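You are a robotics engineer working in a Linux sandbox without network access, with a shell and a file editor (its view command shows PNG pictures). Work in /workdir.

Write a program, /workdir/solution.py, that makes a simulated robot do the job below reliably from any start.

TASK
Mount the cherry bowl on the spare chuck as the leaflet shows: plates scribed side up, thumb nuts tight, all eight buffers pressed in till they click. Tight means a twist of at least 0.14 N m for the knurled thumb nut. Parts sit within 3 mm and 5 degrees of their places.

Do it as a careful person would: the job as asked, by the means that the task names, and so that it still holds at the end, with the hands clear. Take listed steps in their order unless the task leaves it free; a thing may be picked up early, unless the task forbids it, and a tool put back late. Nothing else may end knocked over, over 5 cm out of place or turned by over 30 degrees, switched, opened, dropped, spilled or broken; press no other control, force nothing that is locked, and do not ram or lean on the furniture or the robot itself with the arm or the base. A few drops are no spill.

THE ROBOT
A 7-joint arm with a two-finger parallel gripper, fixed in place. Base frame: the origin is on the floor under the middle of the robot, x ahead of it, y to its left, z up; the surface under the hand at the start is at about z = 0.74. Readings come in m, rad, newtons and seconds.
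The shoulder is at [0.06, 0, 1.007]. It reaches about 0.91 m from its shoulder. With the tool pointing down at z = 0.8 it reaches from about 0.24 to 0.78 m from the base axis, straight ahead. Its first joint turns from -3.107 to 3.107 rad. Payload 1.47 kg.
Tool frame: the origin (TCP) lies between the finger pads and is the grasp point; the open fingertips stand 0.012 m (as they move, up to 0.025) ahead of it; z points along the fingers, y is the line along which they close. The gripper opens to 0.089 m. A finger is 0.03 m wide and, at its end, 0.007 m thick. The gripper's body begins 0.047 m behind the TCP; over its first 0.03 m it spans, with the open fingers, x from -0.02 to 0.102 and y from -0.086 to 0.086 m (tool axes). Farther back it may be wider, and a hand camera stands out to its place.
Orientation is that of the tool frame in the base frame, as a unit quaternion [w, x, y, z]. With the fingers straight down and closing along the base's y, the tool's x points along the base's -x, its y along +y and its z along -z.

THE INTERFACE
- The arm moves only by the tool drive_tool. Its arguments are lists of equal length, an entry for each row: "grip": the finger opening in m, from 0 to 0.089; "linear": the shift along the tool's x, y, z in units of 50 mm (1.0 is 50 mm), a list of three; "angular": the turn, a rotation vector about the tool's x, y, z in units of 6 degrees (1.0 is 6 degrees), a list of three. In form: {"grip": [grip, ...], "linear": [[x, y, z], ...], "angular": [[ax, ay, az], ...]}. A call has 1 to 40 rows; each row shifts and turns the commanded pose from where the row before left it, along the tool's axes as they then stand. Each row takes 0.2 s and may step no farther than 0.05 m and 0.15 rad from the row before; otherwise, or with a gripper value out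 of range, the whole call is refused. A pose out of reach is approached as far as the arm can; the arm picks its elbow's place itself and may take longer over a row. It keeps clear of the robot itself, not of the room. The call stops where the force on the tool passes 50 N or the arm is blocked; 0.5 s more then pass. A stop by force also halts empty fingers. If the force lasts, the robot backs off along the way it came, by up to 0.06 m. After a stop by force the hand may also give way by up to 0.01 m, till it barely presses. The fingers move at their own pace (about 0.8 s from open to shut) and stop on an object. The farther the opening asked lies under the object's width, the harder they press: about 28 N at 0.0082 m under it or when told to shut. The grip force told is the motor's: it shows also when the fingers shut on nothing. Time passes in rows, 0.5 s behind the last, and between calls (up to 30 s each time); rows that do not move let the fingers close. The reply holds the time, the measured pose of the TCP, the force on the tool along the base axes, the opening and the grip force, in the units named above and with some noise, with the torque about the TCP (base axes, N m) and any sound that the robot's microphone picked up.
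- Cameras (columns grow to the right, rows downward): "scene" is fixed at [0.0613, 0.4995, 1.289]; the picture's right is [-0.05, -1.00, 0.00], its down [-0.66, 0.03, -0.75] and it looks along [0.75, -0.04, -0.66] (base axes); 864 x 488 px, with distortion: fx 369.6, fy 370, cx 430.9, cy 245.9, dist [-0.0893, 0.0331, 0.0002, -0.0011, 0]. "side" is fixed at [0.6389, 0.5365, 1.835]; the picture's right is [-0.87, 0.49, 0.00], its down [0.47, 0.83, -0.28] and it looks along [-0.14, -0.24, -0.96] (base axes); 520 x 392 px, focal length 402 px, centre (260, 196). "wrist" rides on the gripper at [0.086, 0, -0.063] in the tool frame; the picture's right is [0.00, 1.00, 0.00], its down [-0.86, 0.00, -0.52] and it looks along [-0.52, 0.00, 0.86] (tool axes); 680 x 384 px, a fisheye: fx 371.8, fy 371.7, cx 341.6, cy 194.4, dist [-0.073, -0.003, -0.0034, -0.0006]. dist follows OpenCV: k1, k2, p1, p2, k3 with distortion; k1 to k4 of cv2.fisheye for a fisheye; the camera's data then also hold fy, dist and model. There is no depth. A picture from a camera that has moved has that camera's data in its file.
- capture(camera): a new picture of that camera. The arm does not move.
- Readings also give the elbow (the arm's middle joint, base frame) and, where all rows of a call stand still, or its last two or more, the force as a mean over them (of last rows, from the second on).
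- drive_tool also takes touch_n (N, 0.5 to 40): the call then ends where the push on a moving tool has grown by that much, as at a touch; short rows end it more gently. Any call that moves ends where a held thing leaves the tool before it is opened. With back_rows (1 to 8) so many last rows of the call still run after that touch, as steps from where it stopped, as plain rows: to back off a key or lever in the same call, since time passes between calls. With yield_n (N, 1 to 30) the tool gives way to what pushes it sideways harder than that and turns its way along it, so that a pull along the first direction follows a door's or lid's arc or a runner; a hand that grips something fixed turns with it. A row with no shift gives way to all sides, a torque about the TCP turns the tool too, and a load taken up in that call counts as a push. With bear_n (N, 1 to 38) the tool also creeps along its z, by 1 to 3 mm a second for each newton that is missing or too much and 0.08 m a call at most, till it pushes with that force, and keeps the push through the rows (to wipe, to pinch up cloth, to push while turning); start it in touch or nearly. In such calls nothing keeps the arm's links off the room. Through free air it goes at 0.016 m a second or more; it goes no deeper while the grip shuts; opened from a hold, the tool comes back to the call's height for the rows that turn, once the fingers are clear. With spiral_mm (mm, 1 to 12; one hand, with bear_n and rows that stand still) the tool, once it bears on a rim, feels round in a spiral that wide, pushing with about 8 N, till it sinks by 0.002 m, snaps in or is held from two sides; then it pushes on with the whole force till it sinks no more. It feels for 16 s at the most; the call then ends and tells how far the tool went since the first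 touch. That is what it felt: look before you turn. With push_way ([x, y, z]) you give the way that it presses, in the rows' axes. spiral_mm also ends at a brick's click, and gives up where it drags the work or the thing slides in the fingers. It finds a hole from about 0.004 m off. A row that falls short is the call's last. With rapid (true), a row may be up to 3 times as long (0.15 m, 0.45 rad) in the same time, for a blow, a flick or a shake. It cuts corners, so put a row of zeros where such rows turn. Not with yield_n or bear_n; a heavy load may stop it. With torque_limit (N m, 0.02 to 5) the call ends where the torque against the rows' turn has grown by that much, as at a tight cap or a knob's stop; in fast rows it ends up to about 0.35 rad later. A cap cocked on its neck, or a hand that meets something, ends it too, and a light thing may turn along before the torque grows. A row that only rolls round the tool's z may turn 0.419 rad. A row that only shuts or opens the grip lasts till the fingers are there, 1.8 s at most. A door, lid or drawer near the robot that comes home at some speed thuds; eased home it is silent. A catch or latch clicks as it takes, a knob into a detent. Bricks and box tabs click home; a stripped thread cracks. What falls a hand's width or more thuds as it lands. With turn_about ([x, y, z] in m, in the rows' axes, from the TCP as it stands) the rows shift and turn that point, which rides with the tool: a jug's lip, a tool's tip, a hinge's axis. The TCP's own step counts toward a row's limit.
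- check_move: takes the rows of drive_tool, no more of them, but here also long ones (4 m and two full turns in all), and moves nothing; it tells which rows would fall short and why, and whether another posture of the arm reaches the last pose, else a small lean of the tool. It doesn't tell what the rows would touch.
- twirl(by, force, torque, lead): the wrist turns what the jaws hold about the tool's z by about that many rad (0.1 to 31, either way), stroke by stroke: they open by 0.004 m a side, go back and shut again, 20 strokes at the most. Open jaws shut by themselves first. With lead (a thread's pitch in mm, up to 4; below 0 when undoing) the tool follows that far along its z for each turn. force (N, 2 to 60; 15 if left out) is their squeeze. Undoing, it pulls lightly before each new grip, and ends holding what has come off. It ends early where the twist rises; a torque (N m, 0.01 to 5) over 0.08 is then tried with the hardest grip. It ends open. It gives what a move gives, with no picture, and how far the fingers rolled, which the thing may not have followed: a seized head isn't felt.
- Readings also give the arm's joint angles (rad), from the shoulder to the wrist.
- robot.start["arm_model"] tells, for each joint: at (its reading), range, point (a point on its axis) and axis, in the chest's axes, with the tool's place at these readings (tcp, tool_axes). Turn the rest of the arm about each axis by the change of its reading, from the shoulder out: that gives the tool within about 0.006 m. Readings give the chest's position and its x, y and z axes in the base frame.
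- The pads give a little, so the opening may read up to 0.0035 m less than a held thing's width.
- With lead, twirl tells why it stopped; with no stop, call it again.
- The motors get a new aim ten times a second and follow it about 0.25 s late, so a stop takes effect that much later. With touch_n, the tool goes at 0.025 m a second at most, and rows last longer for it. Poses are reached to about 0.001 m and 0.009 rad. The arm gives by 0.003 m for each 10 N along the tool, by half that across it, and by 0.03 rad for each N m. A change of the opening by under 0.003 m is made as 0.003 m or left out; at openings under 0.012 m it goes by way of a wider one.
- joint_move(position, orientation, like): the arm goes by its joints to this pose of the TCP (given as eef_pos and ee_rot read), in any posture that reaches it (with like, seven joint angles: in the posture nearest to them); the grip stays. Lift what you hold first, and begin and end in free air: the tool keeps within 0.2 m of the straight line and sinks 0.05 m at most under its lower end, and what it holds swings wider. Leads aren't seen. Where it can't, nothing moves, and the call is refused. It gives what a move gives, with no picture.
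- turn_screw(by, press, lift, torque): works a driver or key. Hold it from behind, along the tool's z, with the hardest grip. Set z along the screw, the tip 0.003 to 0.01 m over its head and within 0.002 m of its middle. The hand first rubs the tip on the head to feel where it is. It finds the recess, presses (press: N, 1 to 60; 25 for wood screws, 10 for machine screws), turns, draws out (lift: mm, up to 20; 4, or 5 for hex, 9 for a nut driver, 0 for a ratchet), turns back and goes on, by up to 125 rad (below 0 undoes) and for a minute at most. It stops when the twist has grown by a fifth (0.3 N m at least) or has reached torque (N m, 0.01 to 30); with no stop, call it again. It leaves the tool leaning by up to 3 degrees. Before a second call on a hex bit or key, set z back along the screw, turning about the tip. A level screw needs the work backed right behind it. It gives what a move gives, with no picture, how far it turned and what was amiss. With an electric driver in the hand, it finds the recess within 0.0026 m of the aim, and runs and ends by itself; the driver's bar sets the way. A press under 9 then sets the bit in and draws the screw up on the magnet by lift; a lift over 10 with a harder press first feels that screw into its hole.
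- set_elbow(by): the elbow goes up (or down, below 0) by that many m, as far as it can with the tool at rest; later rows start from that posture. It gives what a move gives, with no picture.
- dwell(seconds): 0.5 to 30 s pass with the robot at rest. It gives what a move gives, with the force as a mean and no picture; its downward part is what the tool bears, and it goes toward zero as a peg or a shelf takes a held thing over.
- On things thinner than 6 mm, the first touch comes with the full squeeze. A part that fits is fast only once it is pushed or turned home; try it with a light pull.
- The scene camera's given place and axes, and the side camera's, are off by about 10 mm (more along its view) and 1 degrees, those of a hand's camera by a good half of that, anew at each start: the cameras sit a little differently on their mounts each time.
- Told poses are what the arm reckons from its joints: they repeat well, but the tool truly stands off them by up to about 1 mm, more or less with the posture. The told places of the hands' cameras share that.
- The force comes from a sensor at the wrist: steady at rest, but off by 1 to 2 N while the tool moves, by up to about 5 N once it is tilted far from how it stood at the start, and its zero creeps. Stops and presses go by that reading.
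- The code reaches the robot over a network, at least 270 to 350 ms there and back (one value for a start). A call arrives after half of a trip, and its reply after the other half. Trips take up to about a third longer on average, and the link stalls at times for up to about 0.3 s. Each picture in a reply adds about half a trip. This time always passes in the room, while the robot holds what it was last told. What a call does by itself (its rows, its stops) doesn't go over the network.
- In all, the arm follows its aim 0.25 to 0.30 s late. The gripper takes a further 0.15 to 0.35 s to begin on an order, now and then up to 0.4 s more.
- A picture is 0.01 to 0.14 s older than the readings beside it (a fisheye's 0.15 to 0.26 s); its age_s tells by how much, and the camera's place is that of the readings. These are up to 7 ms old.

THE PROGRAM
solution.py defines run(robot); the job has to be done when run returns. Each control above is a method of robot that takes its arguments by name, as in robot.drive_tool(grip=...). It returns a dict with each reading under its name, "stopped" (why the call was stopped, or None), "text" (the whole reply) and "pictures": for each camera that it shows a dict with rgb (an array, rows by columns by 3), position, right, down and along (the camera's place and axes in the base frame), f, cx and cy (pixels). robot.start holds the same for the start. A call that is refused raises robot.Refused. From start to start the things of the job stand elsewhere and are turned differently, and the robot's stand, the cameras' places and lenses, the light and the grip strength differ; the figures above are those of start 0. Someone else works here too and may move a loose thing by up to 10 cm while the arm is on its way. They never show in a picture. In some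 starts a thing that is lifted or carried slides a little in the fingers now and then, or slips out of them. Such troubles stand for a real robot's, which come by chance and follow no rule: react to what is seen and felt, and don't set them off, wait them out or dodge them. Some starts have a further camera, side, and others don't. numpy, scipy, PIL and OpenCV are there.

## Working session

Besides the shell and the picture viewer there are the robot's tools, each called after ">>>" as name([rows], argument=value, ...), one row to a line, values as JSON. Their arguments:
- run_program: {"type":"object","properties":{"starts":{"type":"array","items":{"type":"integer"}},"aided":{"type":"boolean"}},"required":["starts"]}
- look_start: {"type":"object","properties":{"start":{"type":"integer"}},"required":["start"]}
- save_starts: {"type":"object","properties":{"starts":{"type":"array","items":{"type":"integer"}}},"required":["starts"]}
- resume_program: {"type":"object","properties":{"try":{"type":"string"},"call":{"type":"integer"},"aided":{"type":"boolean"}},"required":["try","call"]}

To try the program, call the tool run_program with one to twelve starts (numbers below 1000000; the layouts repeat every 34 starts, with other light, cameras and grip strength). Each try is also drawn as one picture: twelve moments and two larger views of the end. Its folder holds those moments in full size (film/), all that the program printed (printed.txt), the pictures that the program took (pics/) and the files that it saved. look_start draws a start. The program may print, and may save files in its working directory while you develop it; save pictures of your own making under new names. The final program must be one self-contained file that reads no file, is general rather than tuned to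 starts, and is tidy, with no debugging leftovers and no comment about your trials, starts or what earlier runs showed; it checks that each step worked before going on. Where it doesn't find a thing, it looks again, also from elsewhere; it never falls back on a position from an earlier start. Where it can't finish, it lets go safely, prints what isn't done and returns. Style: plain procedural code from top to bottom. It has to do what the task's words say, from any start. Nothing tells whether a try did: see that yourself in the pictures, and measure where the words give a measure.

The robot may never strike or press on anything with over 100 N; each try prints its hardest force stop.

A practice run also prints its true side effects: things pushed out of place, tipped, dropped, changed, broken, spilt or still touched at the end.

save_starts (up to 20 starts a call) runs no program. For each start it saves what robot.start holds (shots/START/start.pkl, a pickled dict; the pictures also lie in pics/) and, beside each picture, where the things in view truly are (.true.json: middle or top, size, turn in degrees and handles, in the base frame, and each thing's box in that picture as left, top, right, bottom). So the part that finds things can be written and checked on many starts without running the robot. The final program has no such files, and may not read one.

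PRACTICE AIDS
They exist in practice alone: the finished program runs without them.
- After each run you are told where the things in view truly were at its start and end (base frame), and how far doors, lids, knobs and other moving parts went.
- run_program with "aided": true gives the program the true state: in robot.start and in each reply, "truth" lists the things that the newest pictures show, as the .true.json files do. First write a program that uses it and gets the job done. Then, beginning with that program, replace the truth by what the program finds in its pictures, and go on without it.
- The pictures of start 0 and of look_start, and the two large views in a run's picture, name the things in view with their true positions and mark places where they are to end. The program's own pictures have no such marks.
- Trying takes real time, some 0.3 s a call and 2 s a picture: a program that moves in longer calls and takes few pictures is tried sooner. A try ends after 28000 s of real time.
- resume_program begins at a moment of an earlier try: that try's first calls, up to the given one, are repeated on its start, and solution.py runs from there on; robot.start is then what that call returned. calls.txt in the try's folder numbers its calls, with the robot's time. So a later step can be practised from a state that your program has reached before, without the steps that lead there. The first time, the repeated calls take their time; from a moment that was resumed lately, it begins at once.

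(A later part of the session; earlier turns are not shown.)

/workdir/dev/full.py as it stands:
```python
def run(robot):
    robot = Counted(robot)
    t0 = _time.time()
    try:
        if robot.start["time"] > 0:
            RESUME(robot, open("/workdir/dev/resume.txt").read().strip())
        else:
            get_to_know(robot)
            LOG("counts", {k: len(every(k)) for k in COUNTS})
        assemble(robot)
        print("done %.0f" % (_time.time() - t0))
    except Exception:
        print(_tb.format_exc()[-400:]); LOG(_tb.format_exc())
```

View /workdir/tmp/m.png

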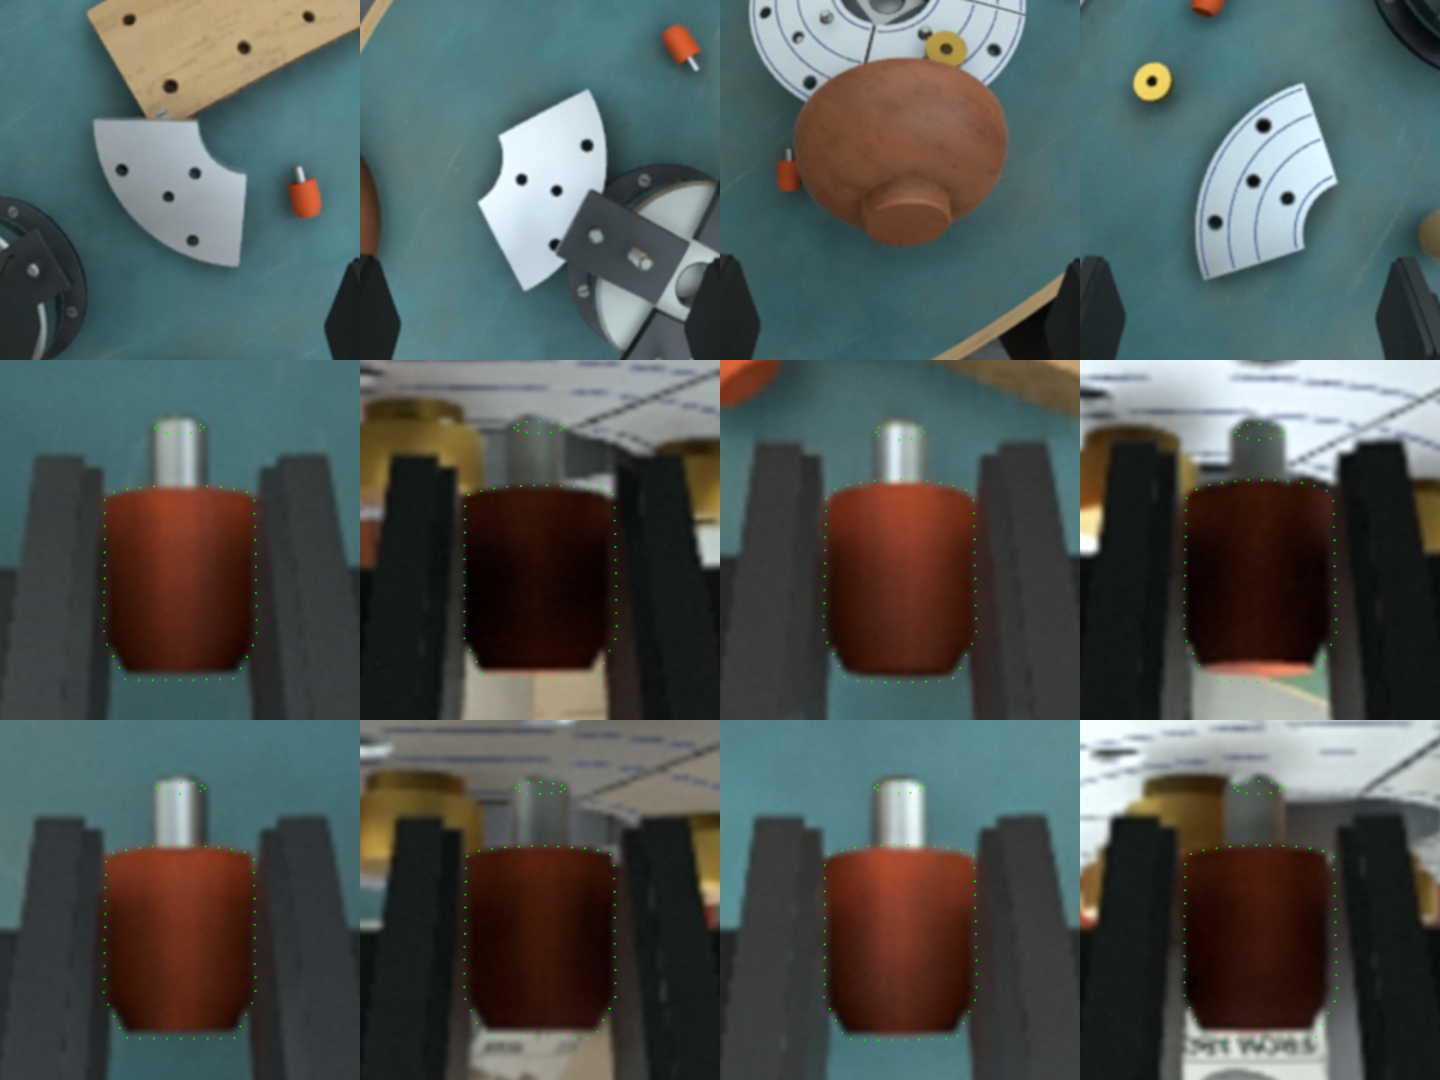

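```bash
cd /workdir; wc -l parts/*.py dev/hooks.py dev/full.py dev/load.py; cat build.sh; cat parts/10_base.py parts/15_parts.py parts/20_arm.py parts/25_clear.py
```

```text
   83 parts/10_base.py
   45 parts/15_parts.py
   48 parts/20_arm.py
   94 parts/25_clear.py
   79 parts/30_cam.py
  147 parts/35_fit.py
  125 parts/40_move.py
  132 parts/50_find.py
  208 parts/60_survey.py
  112 parts/70_grasp.py
  209 parts/80_handle.py
   96 parts/90_job.py
   35 dev/hooks.py
   13 dev/full.py
   49 dev/load.py
 1475 total
#!/bin/bash
# build.sh [experiment]: joins the parts into solution.py
cd /workdir
if [ -n "$1" ]; then cat parts/*.py dev/hooks.py $1 > solution.py; else cat parts/*.py > solution.py; fi
python3 -c "import ast;ast.parse(open('solution.py').read())"
"""Mounts the cherry bowl on the spare chuck: plates, thumb nuts, buffers, plug, bowl."""
import cv2
import numpy as np
from scipy.optimize import least_squares
from scipy.spatial.transform import Rotation

MM = 0.001
DEG = np.pi / 180
UP = np.array([0.0, 0.0, 1.0])
BENCH = 0.74
OPEN = 0.089

state = {}


class Failed(Exception):
    """A step cannot be done."""


class Setback(Exception):
    """Something went amiss that another try may put right."""


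# ---------------------------------------------------------------- poses

def pose(place=(0, 0, 0), turn=(0, 0, 0)):
    T = np.eye(4)
    T[:3, :3] = Rotation.from_rotvec(turn).as_matrix()
    T[:3, 3] = place
    return T


def flat(x, y, z, yaw=0.0):
    return pose((x, y, z), (0, 0, yaw))


def hand(place, yaw, tilt=0.0):
    """Tool pose with the camera's side toward yaw; a tilt above 0 lifts that side."""
    return flat(*place, yaw) @ pose(turn=(0, -tilt, 0)) @ pose(turn=(np.pi, 0, 0))


def moved(T, shift):
    T = T.copy()
    T[:3, 3] += shift
    return T


def apply(T, points):
    return np.asarray(points) @ T[:3, :3].T + T[:3, 3]


def inverse(T):
    return np.linalg.inv(T)


def turn_of(T):
    return Rotation.from_matrix(T[:3, :3]).as_rotvec()


def yaw_of(T):
    return np.arctan2(T[1, 0], T[0, 0])


def way(yaw):
    return np.array([np.cos(yaw), np.sin(yaw), 0.0])


def wrap(angle, period=2 * np.pi):
    return (angle + period / 2) % period - period / 2


def apart(a, b):
    return float(np.hypot(a[0] - b[0], a[1] - b[1]))


def between(A, B, share):
    T = A @ pose(turn=share * turn_of(inverse(A) @ B))
    T[:3, 3] = A[:3, 3] + share * (B[:3, 3] - A[:3, 3])
    return T


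def grid(xs, ys, zs):
    return np.stack(np.meshgrid(xs, ys, zs), -1).reshape(-1, 3).astype(float)


# ---------------------------------------------------------------- the parts' measures
# Frames, z up as mounted. Chuck: on its axis, level with the jaws' tops. Plate: under the middle of
# its arcs, x toward the outer arc. Buffer: at its shoulder. Leaflet: at its foot, x toward its back.
# The others: under their middles.

JAW_HEIGHT = 0.066
PLATE_INNER, PLATE_OUTER, PLATE_THICK = 0.028, 0.084, 0.012
STUD_RADIUS, DOWEL_RADIUS, BUFFER_RADIUS = 0.04, 0.06, 0.074
STUD_HEIGHT, PIN_LENGTH, BORE_FLOOR = 0.021, 0.009, -0.022
LEAFLET_LEAN, LEAFLET_HALF, LEAFLET_LENGTH = 32 * DEG, 0.217, 0.3
RACK_SIZE = (0.045, 0.095, 0.018)
COUNTS = {"plate": 4, "nut": 4, "buffer": 8, "plug": 1, "bowl": 1}
SPACING = {"plate": 0.035, "nut": 0.015, "buffer": 0.012, "plug": 0.02, "bowl": 0.06}
LEAST_SCORE = {"plate": 0.55, "nut": 0.48, "buffer": 0.45, "plug": 0.42, "bowl": 0.35}

# Radius and height of the rings that make up each round part's outside.
PROFILES = {
    "nut": [(0.011, 0), (0.011, 0.014)],
    "buffer": [(0.009, 0), (0.009, 0.017), (0.0065, 0.022)],
    "plug": [(0.009, 0), (0.014, 0.0145), (0.014, 0.0697)],
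    "bowl": [(0.064, 0)] + [(0.064 * np.cos(a), 0.0025 + 0.0495 * np.sin(a)) for a in np.arange(0, 71, 10) * DEG],
}


def drum(radius, low, high, at=(0, 0)):
    return "drum", pose((at[0], at[1], (low + high) / 2)), (radius, radius, (high - low) / 2)


SOLIDS = {
    "plate": [("sector", *drum(PLATE_OUTER, 0, PLATE_THICK)[1:])],
    "nut": [drum(0.011, 0, 0.014)],
    "buffer": [drum(0.009, 0, 0.022), drum(0.003, -PIN_LENGTH, 0)],
    "plug": [drum(0.014, 0.014, 0.07), drum(0.01, 0, 0.014)],
    "bowl": [drum(0.064, 0, 0.024), drum(0.057, 0, 0.035), drum(0.047, 0, 0.043), drum(0.036, 0, 0.047),
             drum(0.022, 0, 0.058)],
    "chuck": [drum(0.06, -JAW_HEIGHT, -0.057), drum(0.048, -JAW_HEIGHT, -0.006),
              ("box", pose((0, 0, -0.003)), (0.07, 0.016, 0.003)), ("box", pose((0, 0, -0.003)), (0.016, 0.07, 0.003))]
             + [drum(0.003, 0, STUD_HEIGHT, STUD_RADIUS * way(k * np.pi / 2)) for k in range(4)],
    "rack": [("box", pose((0, 0, 0.009)), (RACK_SIZE[0], RACK_SIZE[1], 0.009))],
    "leaflet": [("box", pose(turn=(0, LEAFLET_LEAN, 0)) @ pose((0.08, 0, LEAFLET_LENGTH / 2)),
                 (0.082, LEAFLET_HALF + 0.002, LEAFLET_LENGTH / 2 + 0.003))],
    "column": [drum(0.09, 0, 0.34)],
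}


# ---------------------------------------------------------------- the arm's kinematics

def arm_frames(q):
    """Joint points, joint axes and tool poses for rows of joint angles."""
    model = state["model"]
    R = np.tile(np.eye(3), (len(q), 1, 1))
    t = np.tile(model["chest"], (len(q), 1))
    points, axes = [], []
    for k in range(7):
        points.append(R @ model["point"][k] + t)
        axes.append(R @ model["axis"][k])
        R = R @ Rotation.from_rotvec(np.outer(q[:, k] - model["at"][k], model["axis"][k])).as_matrix()
        t = points[k] - R @ model["point"][k]
    T = np.tile(np.eye(4), (len(q), 1, 1))
    T[:, :3, :3] = R @ model["tool_axes"].T
    T[:, :3, 3] = R @ model["tcp"] + t
    return np.stack(points, 1), np.stack(axes, 1), T


def bearing(place):
    shoulder = state["model"]["point"][0]
    return np.arctan2(place[..., 1] - shoulder[1], place[..., 0] - shoulder[0])


def postures(goals):
    """Elbow-up joint angles for tool poses, and how much room the joints have there (below 0: none)."""
    goals = np.asarray(goals)
    q = np.tile([0.0, 0.3, 0.0, 1.8, 0.0, 1.1, 0.0], (len(goals), 1))
    q[:, 0] = bearing(goals[:, :3, 3])
    weight = np.array([1, 1, 0.3, 1, 1, 1, 0])
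    for _ in range(40):
        points, axes, T = arm_frames(q)
        z, z_goal = T[:, :3, 2], goals[:, :3, 2]
        miss = np.hstack([goals[:, :3, 3] - T[:, :3, 3], 0.3 * (z_goal - z)])
        J = np.concatenate([np.cross(axes, T[:, None, :3, 3] - points), 0.3 * np.cross(axes, z[:, None])], 2)
        J = J * weight[:, None]
        pull = np.linalg.solve(J.transpose(0, 2, 1) @ J + 2e-4 * np.eye(6), miss[..., None])
        step = (J @ pull)[..., 0] * weight
        q += step / np.maximum(1, np.abs(step).max(1, keepdims=True) / 0.25)
        q[:, 3] = np.minimum(q[:, 3], 3.1)
    x_goal = goals[:, :3, 0]
    q[:, 6] = np.arctan2((x_goal * T[:, :3, 1]).sum(1), (x_goal * T[:, :3, 0]).sum(1))
    stretch = np.linalg.norm(points[:, 5] - points[:, 1], axis=1)
    room = np.min([2.9 - np.abs(q[:, 6]), 2.2 - np.abs(q[:, 4]), 3.0 - q[:, 3], q[:, 5] - 0.12,
                   2.6 - q[:, 5], 10 * (0.6465 - stretch)], 0)
    return q, np.where(np.linalg.norm(miss, axis=1) < 1 * MM, room, -1.0)


# ---------------------------------------------------------------- clearance

def solids(thing):
    """A thing's simple solids: shape, pose and half sizes."""
    return [(shape, thing["T"] @ T, half) for shape, T, half in SOLIDS[thing["kind"]]]


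def obstacles(*ignored):
    return [solid for thing in state["things"] if not any(thing is other for other in ignored)
            for solid in solids(thing)]


def distances(points, obstacle_list, filled=True):
    """Signed distance from each point to the nearest solid, 0.1 m at the most. With filled, the room under
    a level solid counts as taken, so that the way up from a free point is free too."""
    nearest = np.full(len(points), 0.1)
    squares = (points ** 2).sum(1)
    for shape, T, half in obstacle_list:
        middle = T[:3, 3]
        near = np.flatnonzero(squares - 2 * points @ middle + middle @ middle < (np.linalg.norm(half) + 0.1) ** 2)
        local = (points[near] - middle) @ T[:3, :3]
        over = np.abs(local) - half
        if filled and T[2, 2] > 0.99:
            over[:, 2] = local[:, 2] - half[2]
        if shape != "box":
            radius = np.hypot(local[:, 0], local[:, 1])
            over[:, 0], over[:, 1] = radius - half[0], -1
            if shape == "sector":
                over[:, 1] = np.maximum(PLATE_INNER - radius, (np.abs(local[:, 1]) - local[:, 0]) / np.sqrt(2))
        away = np.linalg.norm(np.maximum(over, 0), axis=1) + np.minimum(over.max(1), 0)
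        nearest[near] = np.minimum(nearest[near], away)
    return nearest


def finger_points(gap):
    tip, inner = tip_reach(gap), gap / 2
    swing_out = np.arcsin((inner - 0.009) / 0.055) + 28.4 * DEG
    elbow = np.array([0.035 + 0.056 * np.sin(swing_out), 0.056 * np.cos(swing_out) - 0.091])
    linkage = np.vstack([np.linspace([inner + 0.026, tip - 0.05], elbow, 5), np.linspace(elbow, [0.045, -0.095], 4)[1:3]])
    across = np.linspace(-0.016, 0.016, 7)
    one = np.vstack([grid(across, inner + np.array([0, 0.007]), tip - np.array([0, 0.005, 0.01, 0.02, 0.03, 0.04])),
                     grid([-0.009, 0, 0.009], [inner + 0.014], tip - np.array([0.012, 0.024, 0.034])),
                     grid(across[::2], [inner + 0.018], [tip - 0.043]),
                     [(x, y, z) for x in (-0.008, 0.008) for y, z in linkage]])
    return np.vstack([one, one * [1, -1, 1]])


def body_points():
    palm = [grid(np.linspace(-x, x, 4), np.linspace(-y, y, 7), [z])
            for x, y, z in ((0.022, 0.048, -0.047), (0.026, 0.051, -0.067), (0.031, 0.051, -0.09),
                            (0.035, 0.048, -0.115), (0.038, 0.043, -0.14))]
    camera = [grid([x], [-0.02, 0, 0.02], [z]) for x, z in ((0.096, -0.056), (0.076, -0.068), (0.104, -0.07),
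              (0.112, -0.085), (0.09, -0.1), (0.07, -0.105), (0.055, -0.115))]
    return np.vstack(palm + camera + [grid([-0.056, -0.043], [-0.02, 0, 0.02], [-0.078, -0.1, -0.12])])


def hand_points(gap, load=True):
    """Points on the hand and, with load, on what it holds, in the tool frame."""
    points = [finger_points(gap), body_points()]
    if load and state["held"]:
        points.append(apply(state["held"]["in_hand"], outline_points(state["held"]["kind"])))
    return np.vstack(points)


def outline_points(kind):
    """Points on the upper and lower edges of a part's solids, in its own frame."""
    points = []
    for shape, T, half in SOLIDS[kind]:
        angles = np.linspace(-45, 45, 13) * DEG if shape == "sector" else np.arange(16) * np.pi / 8
        for radius in (PLATE_INNER, 0.055, half[0]) if shape == "sector" else half[:1]:
            points += [T[:3, 3] + radius * way(a) + z * UP for a in angles for z in (-half[2], half[2])]
    return np.array(points)


def arm_clearance(q, obstacle_list):
    """Least distance from the wrist and forearm to the bench and the solids, for rows of joint angles."""
    points, axes, T = arm_frames(q)
    balls = np.stack([T[:, :3, 3] - d * T[:, :3, 2] for d in (0.165, 0.2, 0.235, 0.27)]
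                     + [points[:, 5] - d * axes[:, 4] for d in (0, 0.05, 0.1, 0.15)], 1)
    room = np.minimum(distances(balls.reshape(-1, 3), obstacle_list).reshape(len(q), -1), balls[..., 2] - BENCH)
    return (room - [0.042, 0.045, 0.055, 0.055, 0.065, 0.055, 0.05, 0.05]).min(1)


def clearance(poses, points, obstacle_list):
    """Least distance from the points to the solids, for each pose of the points' frame."""
    placed_points = np.concatenate([apply(T, points) for T in poses])
    return distances(placed_points, obstacle_list).reshape(len(poses), -1).min(1)


def lifted(T, height, points):
    """The pose raised till none of its points is under this height above the bench."""
    return moved(T, max(0, BENCH + height - apply(T, points)[:, 2].min()) * UP)
```

```bash
cd /workdir; cat parts/30_cam.py parts/35_fit.py parts/40_move.py
```

```text
# ---------------------------------------------------------------- the wrist camera

def camera_pose(view, mount=None):
    return view["tool"] @ (state["mount"] if mount is None else mount)


def project(view, points, mount=None):
    """Pixels of points given in the base frame."""
    camera = camera_pose(view, mount)
    X = (points - camera[:3, 3]) @ camera[:3, :3]
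    radius = np.hypot(X[..., 0], X[..., 1]) + 1e-12
    angle = np.minimum(np.arctan2(radius, X[..., 2]), 1.4)
    scale = angle * np.polyval([*view["dist"][::-1], 1], angle ** 2) / radius
    return np.stack([view["f"] * X[..., 0] * scale + view["cx"], view["fy"] * X[..., 1] * scale + view["cy"]], -1)


def rays(view, pixels, mount=None):
    """Unit directions, in the base frame, of the sight lines through pixels."""
    xy = (np.asarray(pixels, float) - [view["cx"], view["cy"]]) / [view["f"], view["fy"]]
    bent = np.linalg.norm(xy, axis=-1, keepdims=True) + 1e-12
    angle = bent
    for _ in range(12):
        angle = bent / np.polyval([*view["dist"][::-1], 1], np.minimum(angle, 1.4) ** 2)
    return np.concatenate([xy / bent * np.sin(angle), np.cos(angle)], -1) @ camera_pose(view, mount)[:3, :3].T


def on_level(view, pixels, z):
    """Where the sight lines through pixels meet the height z."""
    eye, ray = camera_pose(view)[:3, 3], rays(view, pixels)
    return eye + ray * (z - eye[2]) / np.minimum(ray[..., 2:], -0.05)


def sample(image, pixels):
    pixels = np.asarray(pixels, np.float32)
    rows = pixels.reshape(-1, 1, 2) if pixels.ndim == 2 else pixels
    values = cv2.remap(image, rows, None, cv2.INTER_LINEAR)
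    return values.reshape(pixels.shape[:-1] + image.shape[2:])


def make_view(picture, tool, gap):
    """A picture with its maps. For telling colours apart: light (log brightness), red and blue (log ratios
    to green), all 0 on the bench. For finding edges: r, g, warm, yellow. Free: where no finger is."""
    view = {key: picture[key] for key in ("rgb", "f", "fy", "cx", "cy", "dist")}
    view["tool"] = tool
    rgb = picture["rgb"].astype(np.float32)
    log = np.log(cv2.GaussianBlur(rgb, (0, 0), 0.7) + 6)
    red, blue = log[..., 0] - log[..., 1], log[..., 2] - log[..., 1]
    bench = (red < -0.27) & (blue > -0.15) & (rgb[..., 1] > 50)
    if bench.sum() > 5000:
        state["bench_colour"] = [np.median(m[bench]) for m in (red, blue, log.mean(2))]
    red0, blue0, light0 = state.get("bench_colour", (-0.4, 0.03, 4.8))
    r, g, b = cv2.split(cv2.GaussianBlur(rgb, (0, 0), 0.7) / np.float32(np.exp(light0)))
    view.update(red=red - red0, blue=blue - blue0, light=log.mean(2) - light0, r=r, g=g, warm=r - g,
                yellow=(r + g) / 2 - b)
    free = np.ones(red.shape, np.uint8)
    for side in (-1, 1):
        finger = grid([-0.019, 0.019], side * (gap / 2 + np.array([0, 0.013])), [-0.04, tip_reach(gap) + 0.002])
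        knuckle = grid([-0.019, 0.019], side * (gap / 2 + np.array([0, 0.04])), [-0.04, tip_reach(gap) - 0.04])
        for box in (finger, knuckle):
            cv2.fillConvexPoly(free, cv2.convexHull(project(view, apply(tool, box)).astype(np.int32)), 0)
    rows, columns = np.indices(red.shape)
    free[np.hypot(columns - view["cx"], rows - view["cy"]) > 335] = 0
    free[[0, -1]] = free[:, [0, -1]] = 0
    view["free"] = free.astype(np.float32)
    return view


def tip_reach(gap):
    """How far the fingertips stand ahead of the TCP at this opening."""
    return np.sqrt(0.055 ** 2 - (gap / 2 - 0.009) ** 2) - 0.0298


def plan_view(view, T, half, step):
    """Pixels of a square patch in the plane of T; rows run along its y, columns along its x."""
    line = np.arange(-half, half + step / 2, step)
    x, y = np.meshgrid(line, line)
    return project(view, apply(T, np.stack([x, y, 0 * x], -1)))


# ---------------------------------------------------------------- fitting outlines to pictures
# An outline is three arrays: points, the edge's direction at each, and the way to its brighter side.

def circle(x, y, z, radius, brighter_outside, start=0.0, end=2 * np.pi, count=20):
    angles = start + (np.arange(count) + 0.5) / count * (end - start)
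    out = np.stack([np.cos(angles), np.sin(angles), 0 * angles], 1)
    return np.stack([[x, y, z] + radius * out, np.cross(UP, out), out if brighter_outside else -out])


def line(a, b, brighter, count=10):
    a, b = np.array(a, float), np.array(b, float)
    points = a + np.outer((np.arange(count) + 0.5) / count, b - a)
    return np.stack([points, np.tile((b - a) / np.linalg.norm(b - a), (count, 1)), np.tile(brighter, (count, 1))])


def placed(T, outline):
    return np.stack([apply(T, outline[0]), outline[1] @ T[:3, :3].T, outline[2] @ T[:3, :3].T])


def silhouette(view, T, profile, count=48):
    """The outline, in its own frame, of a round part as the camera sees it; brighter inside."""
    points = np.array([r * way(a) + z * UP for r, z in profile for a in np.arange(48) * np.pi / 24])
    sight = apply(T, points) - camera_pose(view)[:3, 3]
    across = np.linalg.svd(sight.mean(0)[None])[2]
    image = sight @ across[1:].T / np.abs(sight @ across[:1].T)
    order = cv2.convexHull((1000 * image).astype(np.float32), returnPoints=False)[:, 0]
    order = np.append(order, order[0])
    length = np.append(0, np.cumsum(np.linalg.norm(np.diff(image[order], axis=0), axis=1)))
    spaced = np.stack([np.interp(np.arange(count) / count * length[-1], length, c) for c in points[order].T], 1)
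    along = np.roll(spaced, -1, 0) - np.roll(spaced, 1, 0)
    inward = spaced.mean(0) - spaced
    return np.stack([spaced] + [v / np.linalg.norm(v, axis=1, keepdims=True) for v in (along, inward)])


def chuck_outline(view, T):
    """The jaws against what lies under them: lower edges on the sides that face the camera, else upper ones."""
    edges = []
    for k in range(4):
        jaw = flat(0, 0, 0, k * np.pi / 2)
        eye = apply(inverse(T @ jaw), camera_pose(view)[:3, 3])
        for a, b, out, count in (((0.07, -0.014), (0.07, 0.014), (1, 0, 0), 8),
                                 ((0.018, -0.013), (0.018, 0.013), (-1, 0, 0), 6),
                                 ((0.022, 0.016), (0.068, 0.016), (0, 1, 0), 12),
                                 ((0.022, -0.016), (0.068, -0.016), (0, -1, 0), 12)):
            z = -0.0063 if np.dot(eye[:2] - a, out[:2]) > 0 else 0
            edges.append(placed(jaw, line((*a, z), (*b, z), out, count)))
    return np.concatenate(edges, 1)


def plate_holes():
    """The holes' middles on a plate's top: for the stud, the dowel and the two buffers."""
    return np.array([STUD_RADIUS * way(0), DOWEL_RADIUS * way(0), BUFFER_RADIUS * way(22.5 * DEG),
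                     BUFFER_RADIUS * way(-22.5 * DEG)]) + PLATE_THICK * UP


def plate_outline():
    edges = [circle(0, 0, PLATE_THICK, PLATE_OUTER + 0.0002, False, -43 * DEG, 43 * DEG, 24),
             circle(0, 0, PLATE_THICK, PLATE_INNER - 0.0002, True, -38 * DEG, 38 * DEG, 8)]
    for side in (-45 * DEG, 45 * DEG):
        start = 0.0009 * way(-side) + PLATE_THICK * UP
        edges.append(line(start + 0.03 * way(side), start + 0.08 * way(side), way(-side)))
    return np.concatenate(edges + [circle(*hole, 0.0035, True, count=16) for hole in plate_holes()], 1)


def rack_outline():
    corners = np.array([(1, 1, 1), (-1, 1, 1), (-1, -1, 1), (1, -1, 1)]) * RACK_SIZE
    edges = [line(a, b, -(a + b) * [1, 1, 0]) for a, b in zip(corners, np.roll(corners, 1, 0))]
    holes = grid([-0.025, 0.025], [-0.075, -0.025, 0.025, 0.075], RACK_SIZE[2:])
    return np.concatenate(edges + [circle(*hole, 0.004, True, count=6) for hole in holes], 1)


def part_outline(kind, view, T):
    """A part's outline in its own frame, and the map that shows it best."""
    if kind == "plate":
        return plate_outline(), "r"
    if kind == "nut":
        return np.concatenate([circle(0, 0, 0.014, 0.01068, False, count=24), circle(0, 0, 0.014, 0.003, True)], 1), "yellow"
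    if kind == "rack":
        return rack_outline(), "r"
    return silhouette(view, T, PROFILES[kind]), "warm"


def find_edges(view, outline, image, reach, least, mount=None):
    """For each point of an outline: the pixel of the nearest strong edge, its normal, and whether there is one."""
    pixels = project(view, outline[0], mount)
    along = project(view, outline[0] + 1e-4 * outline[1], mount) - pixels
    normal = along[:, ::-1] * [1, -1] / (np.linalg.norm(along, axis=1, keepdims=True) + 1e-12)
    normal *= np.sign((normal * (project(view, outline[0] + 1e-4 * outline[2], mount) - pixels)).sum(1))[:, None]
    offsets = np.arange(-reach - 1.5, reach + 1.51, 0.5)
    profile = sample(image, pixels[:, None] + offsets[:, None] * normal[:, None])
    slope, offsets = profile[:, 4:] - profile[:, :-4], offsets[2:-2]
    peak = (slope * np.exp(-0.5 * (offsets / reach) ** 2))[:, 1:-1].argmax(1) + 1
    rows = np.arange(len(peak))
    for _ in range(2):
        peak = np.clip(peak + np.argmax([slope[rows, peak + k] for k in (-1, 0, 1)], 0) - 1, 1, len(offsets) - 2)
    before, top, after = (slope[rows, peak + k] for k in (-1, 0, 1))
    shift = offsets[peak] + 0.25 * np.clip((after - before) / np.maximum(2 * top - before - after, 1e-6), -1, 1)
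    found = pixels + shift[:, None] * normal
    in_sight = sample(view["free"], found) > 0.99
    return found, normal, in_sight & (top > least) & (top >= before) & (top >= after), in_sight


def fit(views, model, guess, spread, channel, reaches=(6, 3, 2), least=0.08):
    """Fits model(values, view) -> (outline, mount) to the views. Returns the values, and the share of
    the outline in sight that an edge confirms."""
    values, guess, spread = np.array(guess, float), np.array(guess, float), np.array(spread, float)
    for reach in reaches:
        edges = []
        for view in views:
            outline, mount = model(values, view)
            edges.append(find_edges(view, outline, view[channel], reach, least, mount))

        def misses(x):
            parts = []
            for view, (found, normal, good, _) in zip(views, edges):
                outline, mount = model(x, view)
                parts.append(((project(view, outline[0], mount) - found) * normal).sum(1)[good])
            return np.concatenate(parts)

        def errors(x):
            return np.append(reach / 5 * np.arcsinh(misses(x) / (reach / 5)), 0.5 * (x - guess) / spread)

        values = least_squares(errors, values, x_scale=spread, max_nfev=15).x
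    in_sight = sum(edge[3].sum() for edge in edges)
    total = sum(len(edge[3]) for edge in edges)
    return values, (np.abs(misses(values)) < 0.8).sum() / max(in_sight, 0.4 * total)


def fit_part(view, kind, T, spread, reaches=(6, 3, 2), frame=np.eye(4)):
    """Refines a part's pose; returns it with a score. Spread tells how far it may be off along and about
    the axes of frame."""
    axes = frame[:3, :3]

    def shifted(x):
        return moved(pose(turn=axes @ x[3:]) @ moved(T, -T[:3, 3]), T[:3, 3] + axes @ x[:3])

    outline, channel = part_outline(kind, view, T)
    x, score = fit([view], lambda x, _: (placed(shifted(x), outline), None), np.zeros(6),
                   np.maximum(spread, 1e-6), channel, reaches)
    return shifted(x), score


def fit_resting(view, kind, T, reaches):
    """Refines the pose of a part that rests on something level."""
    return fit_part(view, kind, T, (0.004, 0.004, 0, 0, 0, 0.1 if kind in ("plate", "buffer", "rack") else 0), reaches)


# ---------------------------------------------------------------- moving

def read_pose(reading):
    return pose(reading["eef_pos"], Rotation.from_quat(np.roll(reading["ee_rot"], -1)).as_rotvec())


def tool():
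    return read_pose(state["now"])


def drive(robot, poses, grip=None, step=0.04, rest=2, **options):
    """Takes the tool through the poses, then lets it rest for some rows. Returns why it was stopped, or None."""
    if grip is not None:
        state["grip"] = float(grip)
    rows, last = [], tool()
    for goal in poses:
        change = inverse(last) @ goal
        count = int(np.ceil(max(np.linalg.norm(change[:3, 3]) / step, np.linalg.norm(turn_of(change)) / 0.14, 1e-9)))
        stages = [between(last, goal, k / count) for k in range(count + 1)]
        rows += [inverse(a) @ b for a, b in zip(stages, stages[1:])]
        last = goal
    rows += [np.eye(4)] * rest
    for part in np.array_split(rows, -(-len(rows) // 40)):
        state["now"] = robot.drive_tool(grip=[state["grip"]] * len(part),
                                        linear=[(row[:3, 3] / 0.05).tolist() for row in part],
                                        angular=[(turn_of(row) / (6 * DEG)).tolist() for row in part], **options)
        state["clicks"] += "heard: snap" in state["now"]["text"]
        if state["held"] and not holding():
            raise Setback("the %s slipped out of the fingers" % state["held"]["kind"])
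        if state["now"]["stopped"] or "out of reach" in state["now"]["text"]:
            return state["now"]["stopped"] or "out of reach"
    return None


def holding():
    return state["now"]["finger_gap"] > state["held"]["grasp"]["width"] - 0.007


def miss(goal):
    """How far the tool is from a pose, a turn counted at a lever of 50 mm."""
    change = inverse(tool()) @ goal
    return max(np.linalg.norm(change[:3, 3]), 0.05 * np.linalg.norm(turn_of(change)))


def overhead(T, height, points):
    """The pose lifted to a height, and drawn in toward the shoulder if it is out of reach there."""
    poses = [moved(lifted(T, height, points), -back * way(bearing(T[:3, 3]))) for back in np.arange(0, 0.16, 0.01)]
    return poses[np.argmax(postures(poses)[1] > 0)]


def swing(q_from, q_to, height, points):
    """Tool poses and joint angles along a move by the joints, the hand kept above a height."""
    q = np.linspace(q_from, q_to, int(np.abs((q_to - q_from) * [5, 5, 1, 4, 1.5, 2, 1]).max() / 0.12) + 2)
    return [lifted(T, height, points) for T in arm_frames(q)[2]], q


def travel(robot, goal, grip=None):
    """Goes up, across and down to a pose in free air, round what stands in the way."""
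    points = hand_points(max(state["now"]["finger_gap"], grip or 0))
    solid_list = obstacles(state["held"])
    for height, detour in ((0.085, False), (0.12, False), (0.12, True), (0.2, False), (0.2, True), (0.29, False)):
        stops = [overhead(tool(), height, points), overhead(goal, height, points)]
        if detour:
            side = bearing((tool()[:3, 3] + goal[:3, 3]) / 2)
            stops.insert(1, lifted(hand(state["model"]["point"][0] + 0.42 * way(side), side), height, points))
        q_stops = postures(stops)[0]
        q_stops[0, 6] += 2 * np.pi * round((state["now"]["joint angles"][6] - q_stops[0, 6]) / (2 * np.pi))
        legs = [swing(a, b, height, points) for a, b in zip(q_stops, q_stops[1:])]
        route = [T for poses, _ in legs for T in poses[1:]][:-1] + [stops[-1]]
        ramps = [clearance([between(low, high, share) for share in np.linspace(0, 1, 8)], points, solid_list)
                 for low, high in ((tool(), stops[0]), (goal, stops[-1]))]
        if (all(ramp.min() > min(ramp[0], 0.005) - 1 * MM for ramp in ramps)
                and clearance(route, points, solid_list).min() > 0.008
                and arm_clearance(np.vstack([q for _, q in legs]), solid_list).min() > 0.008):
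            break
    else:
        raise Setback("there was no clear way for the arm")
    stopped = drive(robot, [stops[0]] + route + [goal], grip, rest=3)
    if not stopped and 2 * MM < miss(goal) < 0.03:
        stopped = drive(robot, [goal], rest=3)
    if stopped or miss(goal) > 4 * MM:
        raise Setback("the arm did not get to its goal (%s)" % stopped)


def rate(paths, points, margin, solid_list):
    """A cost for each path of tool poses, from the joints' room and the clearance of the arm and of the hand's
    points; infinite where one of them is lacking."""
    paths = np.array(paths)
    costs = np.zeros(len(paths))
    for k in range(paths.shape[1]):
        left = np.flatnonzero(costs < np.inf)
        if len(left):
            poses = paths[left, k]
            q, room = postures(poses)
            clear = np.minimum(clearance(poses, points, solid_list), arm_clearance(q, solid_list) - 0.01)
            effort = np.abs(q - state["now"]["joint angles"]) @ [0.05, 0, 0, 0, 0.05, 0, 0.05]
            cost = effort + 2 * np.maximum(0.3 - room, 0) + 200 * np.maximum(margin + 5 * MM - clear, 0)
            costs[left] = np.maximum(costs[left], np.where((room > 0) & (clear > margin), cost, np.inf))
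    return costs


def snap(robot):
    picture = robot.capture(camera="wrist")["pictures"]["wrist"]
    return make_view(picture, tool(), state["now"]["finger_gap"])


def look_at(robot, target, distance, yaw=None, tilts=(0, 15, 30, 45), ignored=None):
    """A picture of a point, from a side where nothing hides it (near yaw, if that is given)."""
    hiding = obstacles(state["held"], ignored)
    points, paths, costs = hand_points(OPEN), [], []
    for tilt in tilts:
        for turn in np.arange(0, 360, 15) * DEG:
            T = hand((0, 0, 0), turn + (yaw or 0), tilt * DEG)
            eye = T @ state["mount"]
            sight = target - np.outer(np.linspace(0.02, distance, 25), eye[:3, 2])
            paths.append([lifted(moved(T, sight[-1] - eye[:3, 3]), 0.085, points)])
            costs.append(abs(tilt - 25) / 100 + 3 * (distances(sight, hiding, False).min() < 0.012)
                         + (0 if yaw is None else 2 * abs(wrap(turn))))
    costs = costs + rate(paths, points, 0.015, obstacles(state["held"]))
    if costs.min() == np.inf:
        return None
    travel(robot, paths[costs.argmin()][0], None if state["held"] else OPEN)
    return snap(robot)
```

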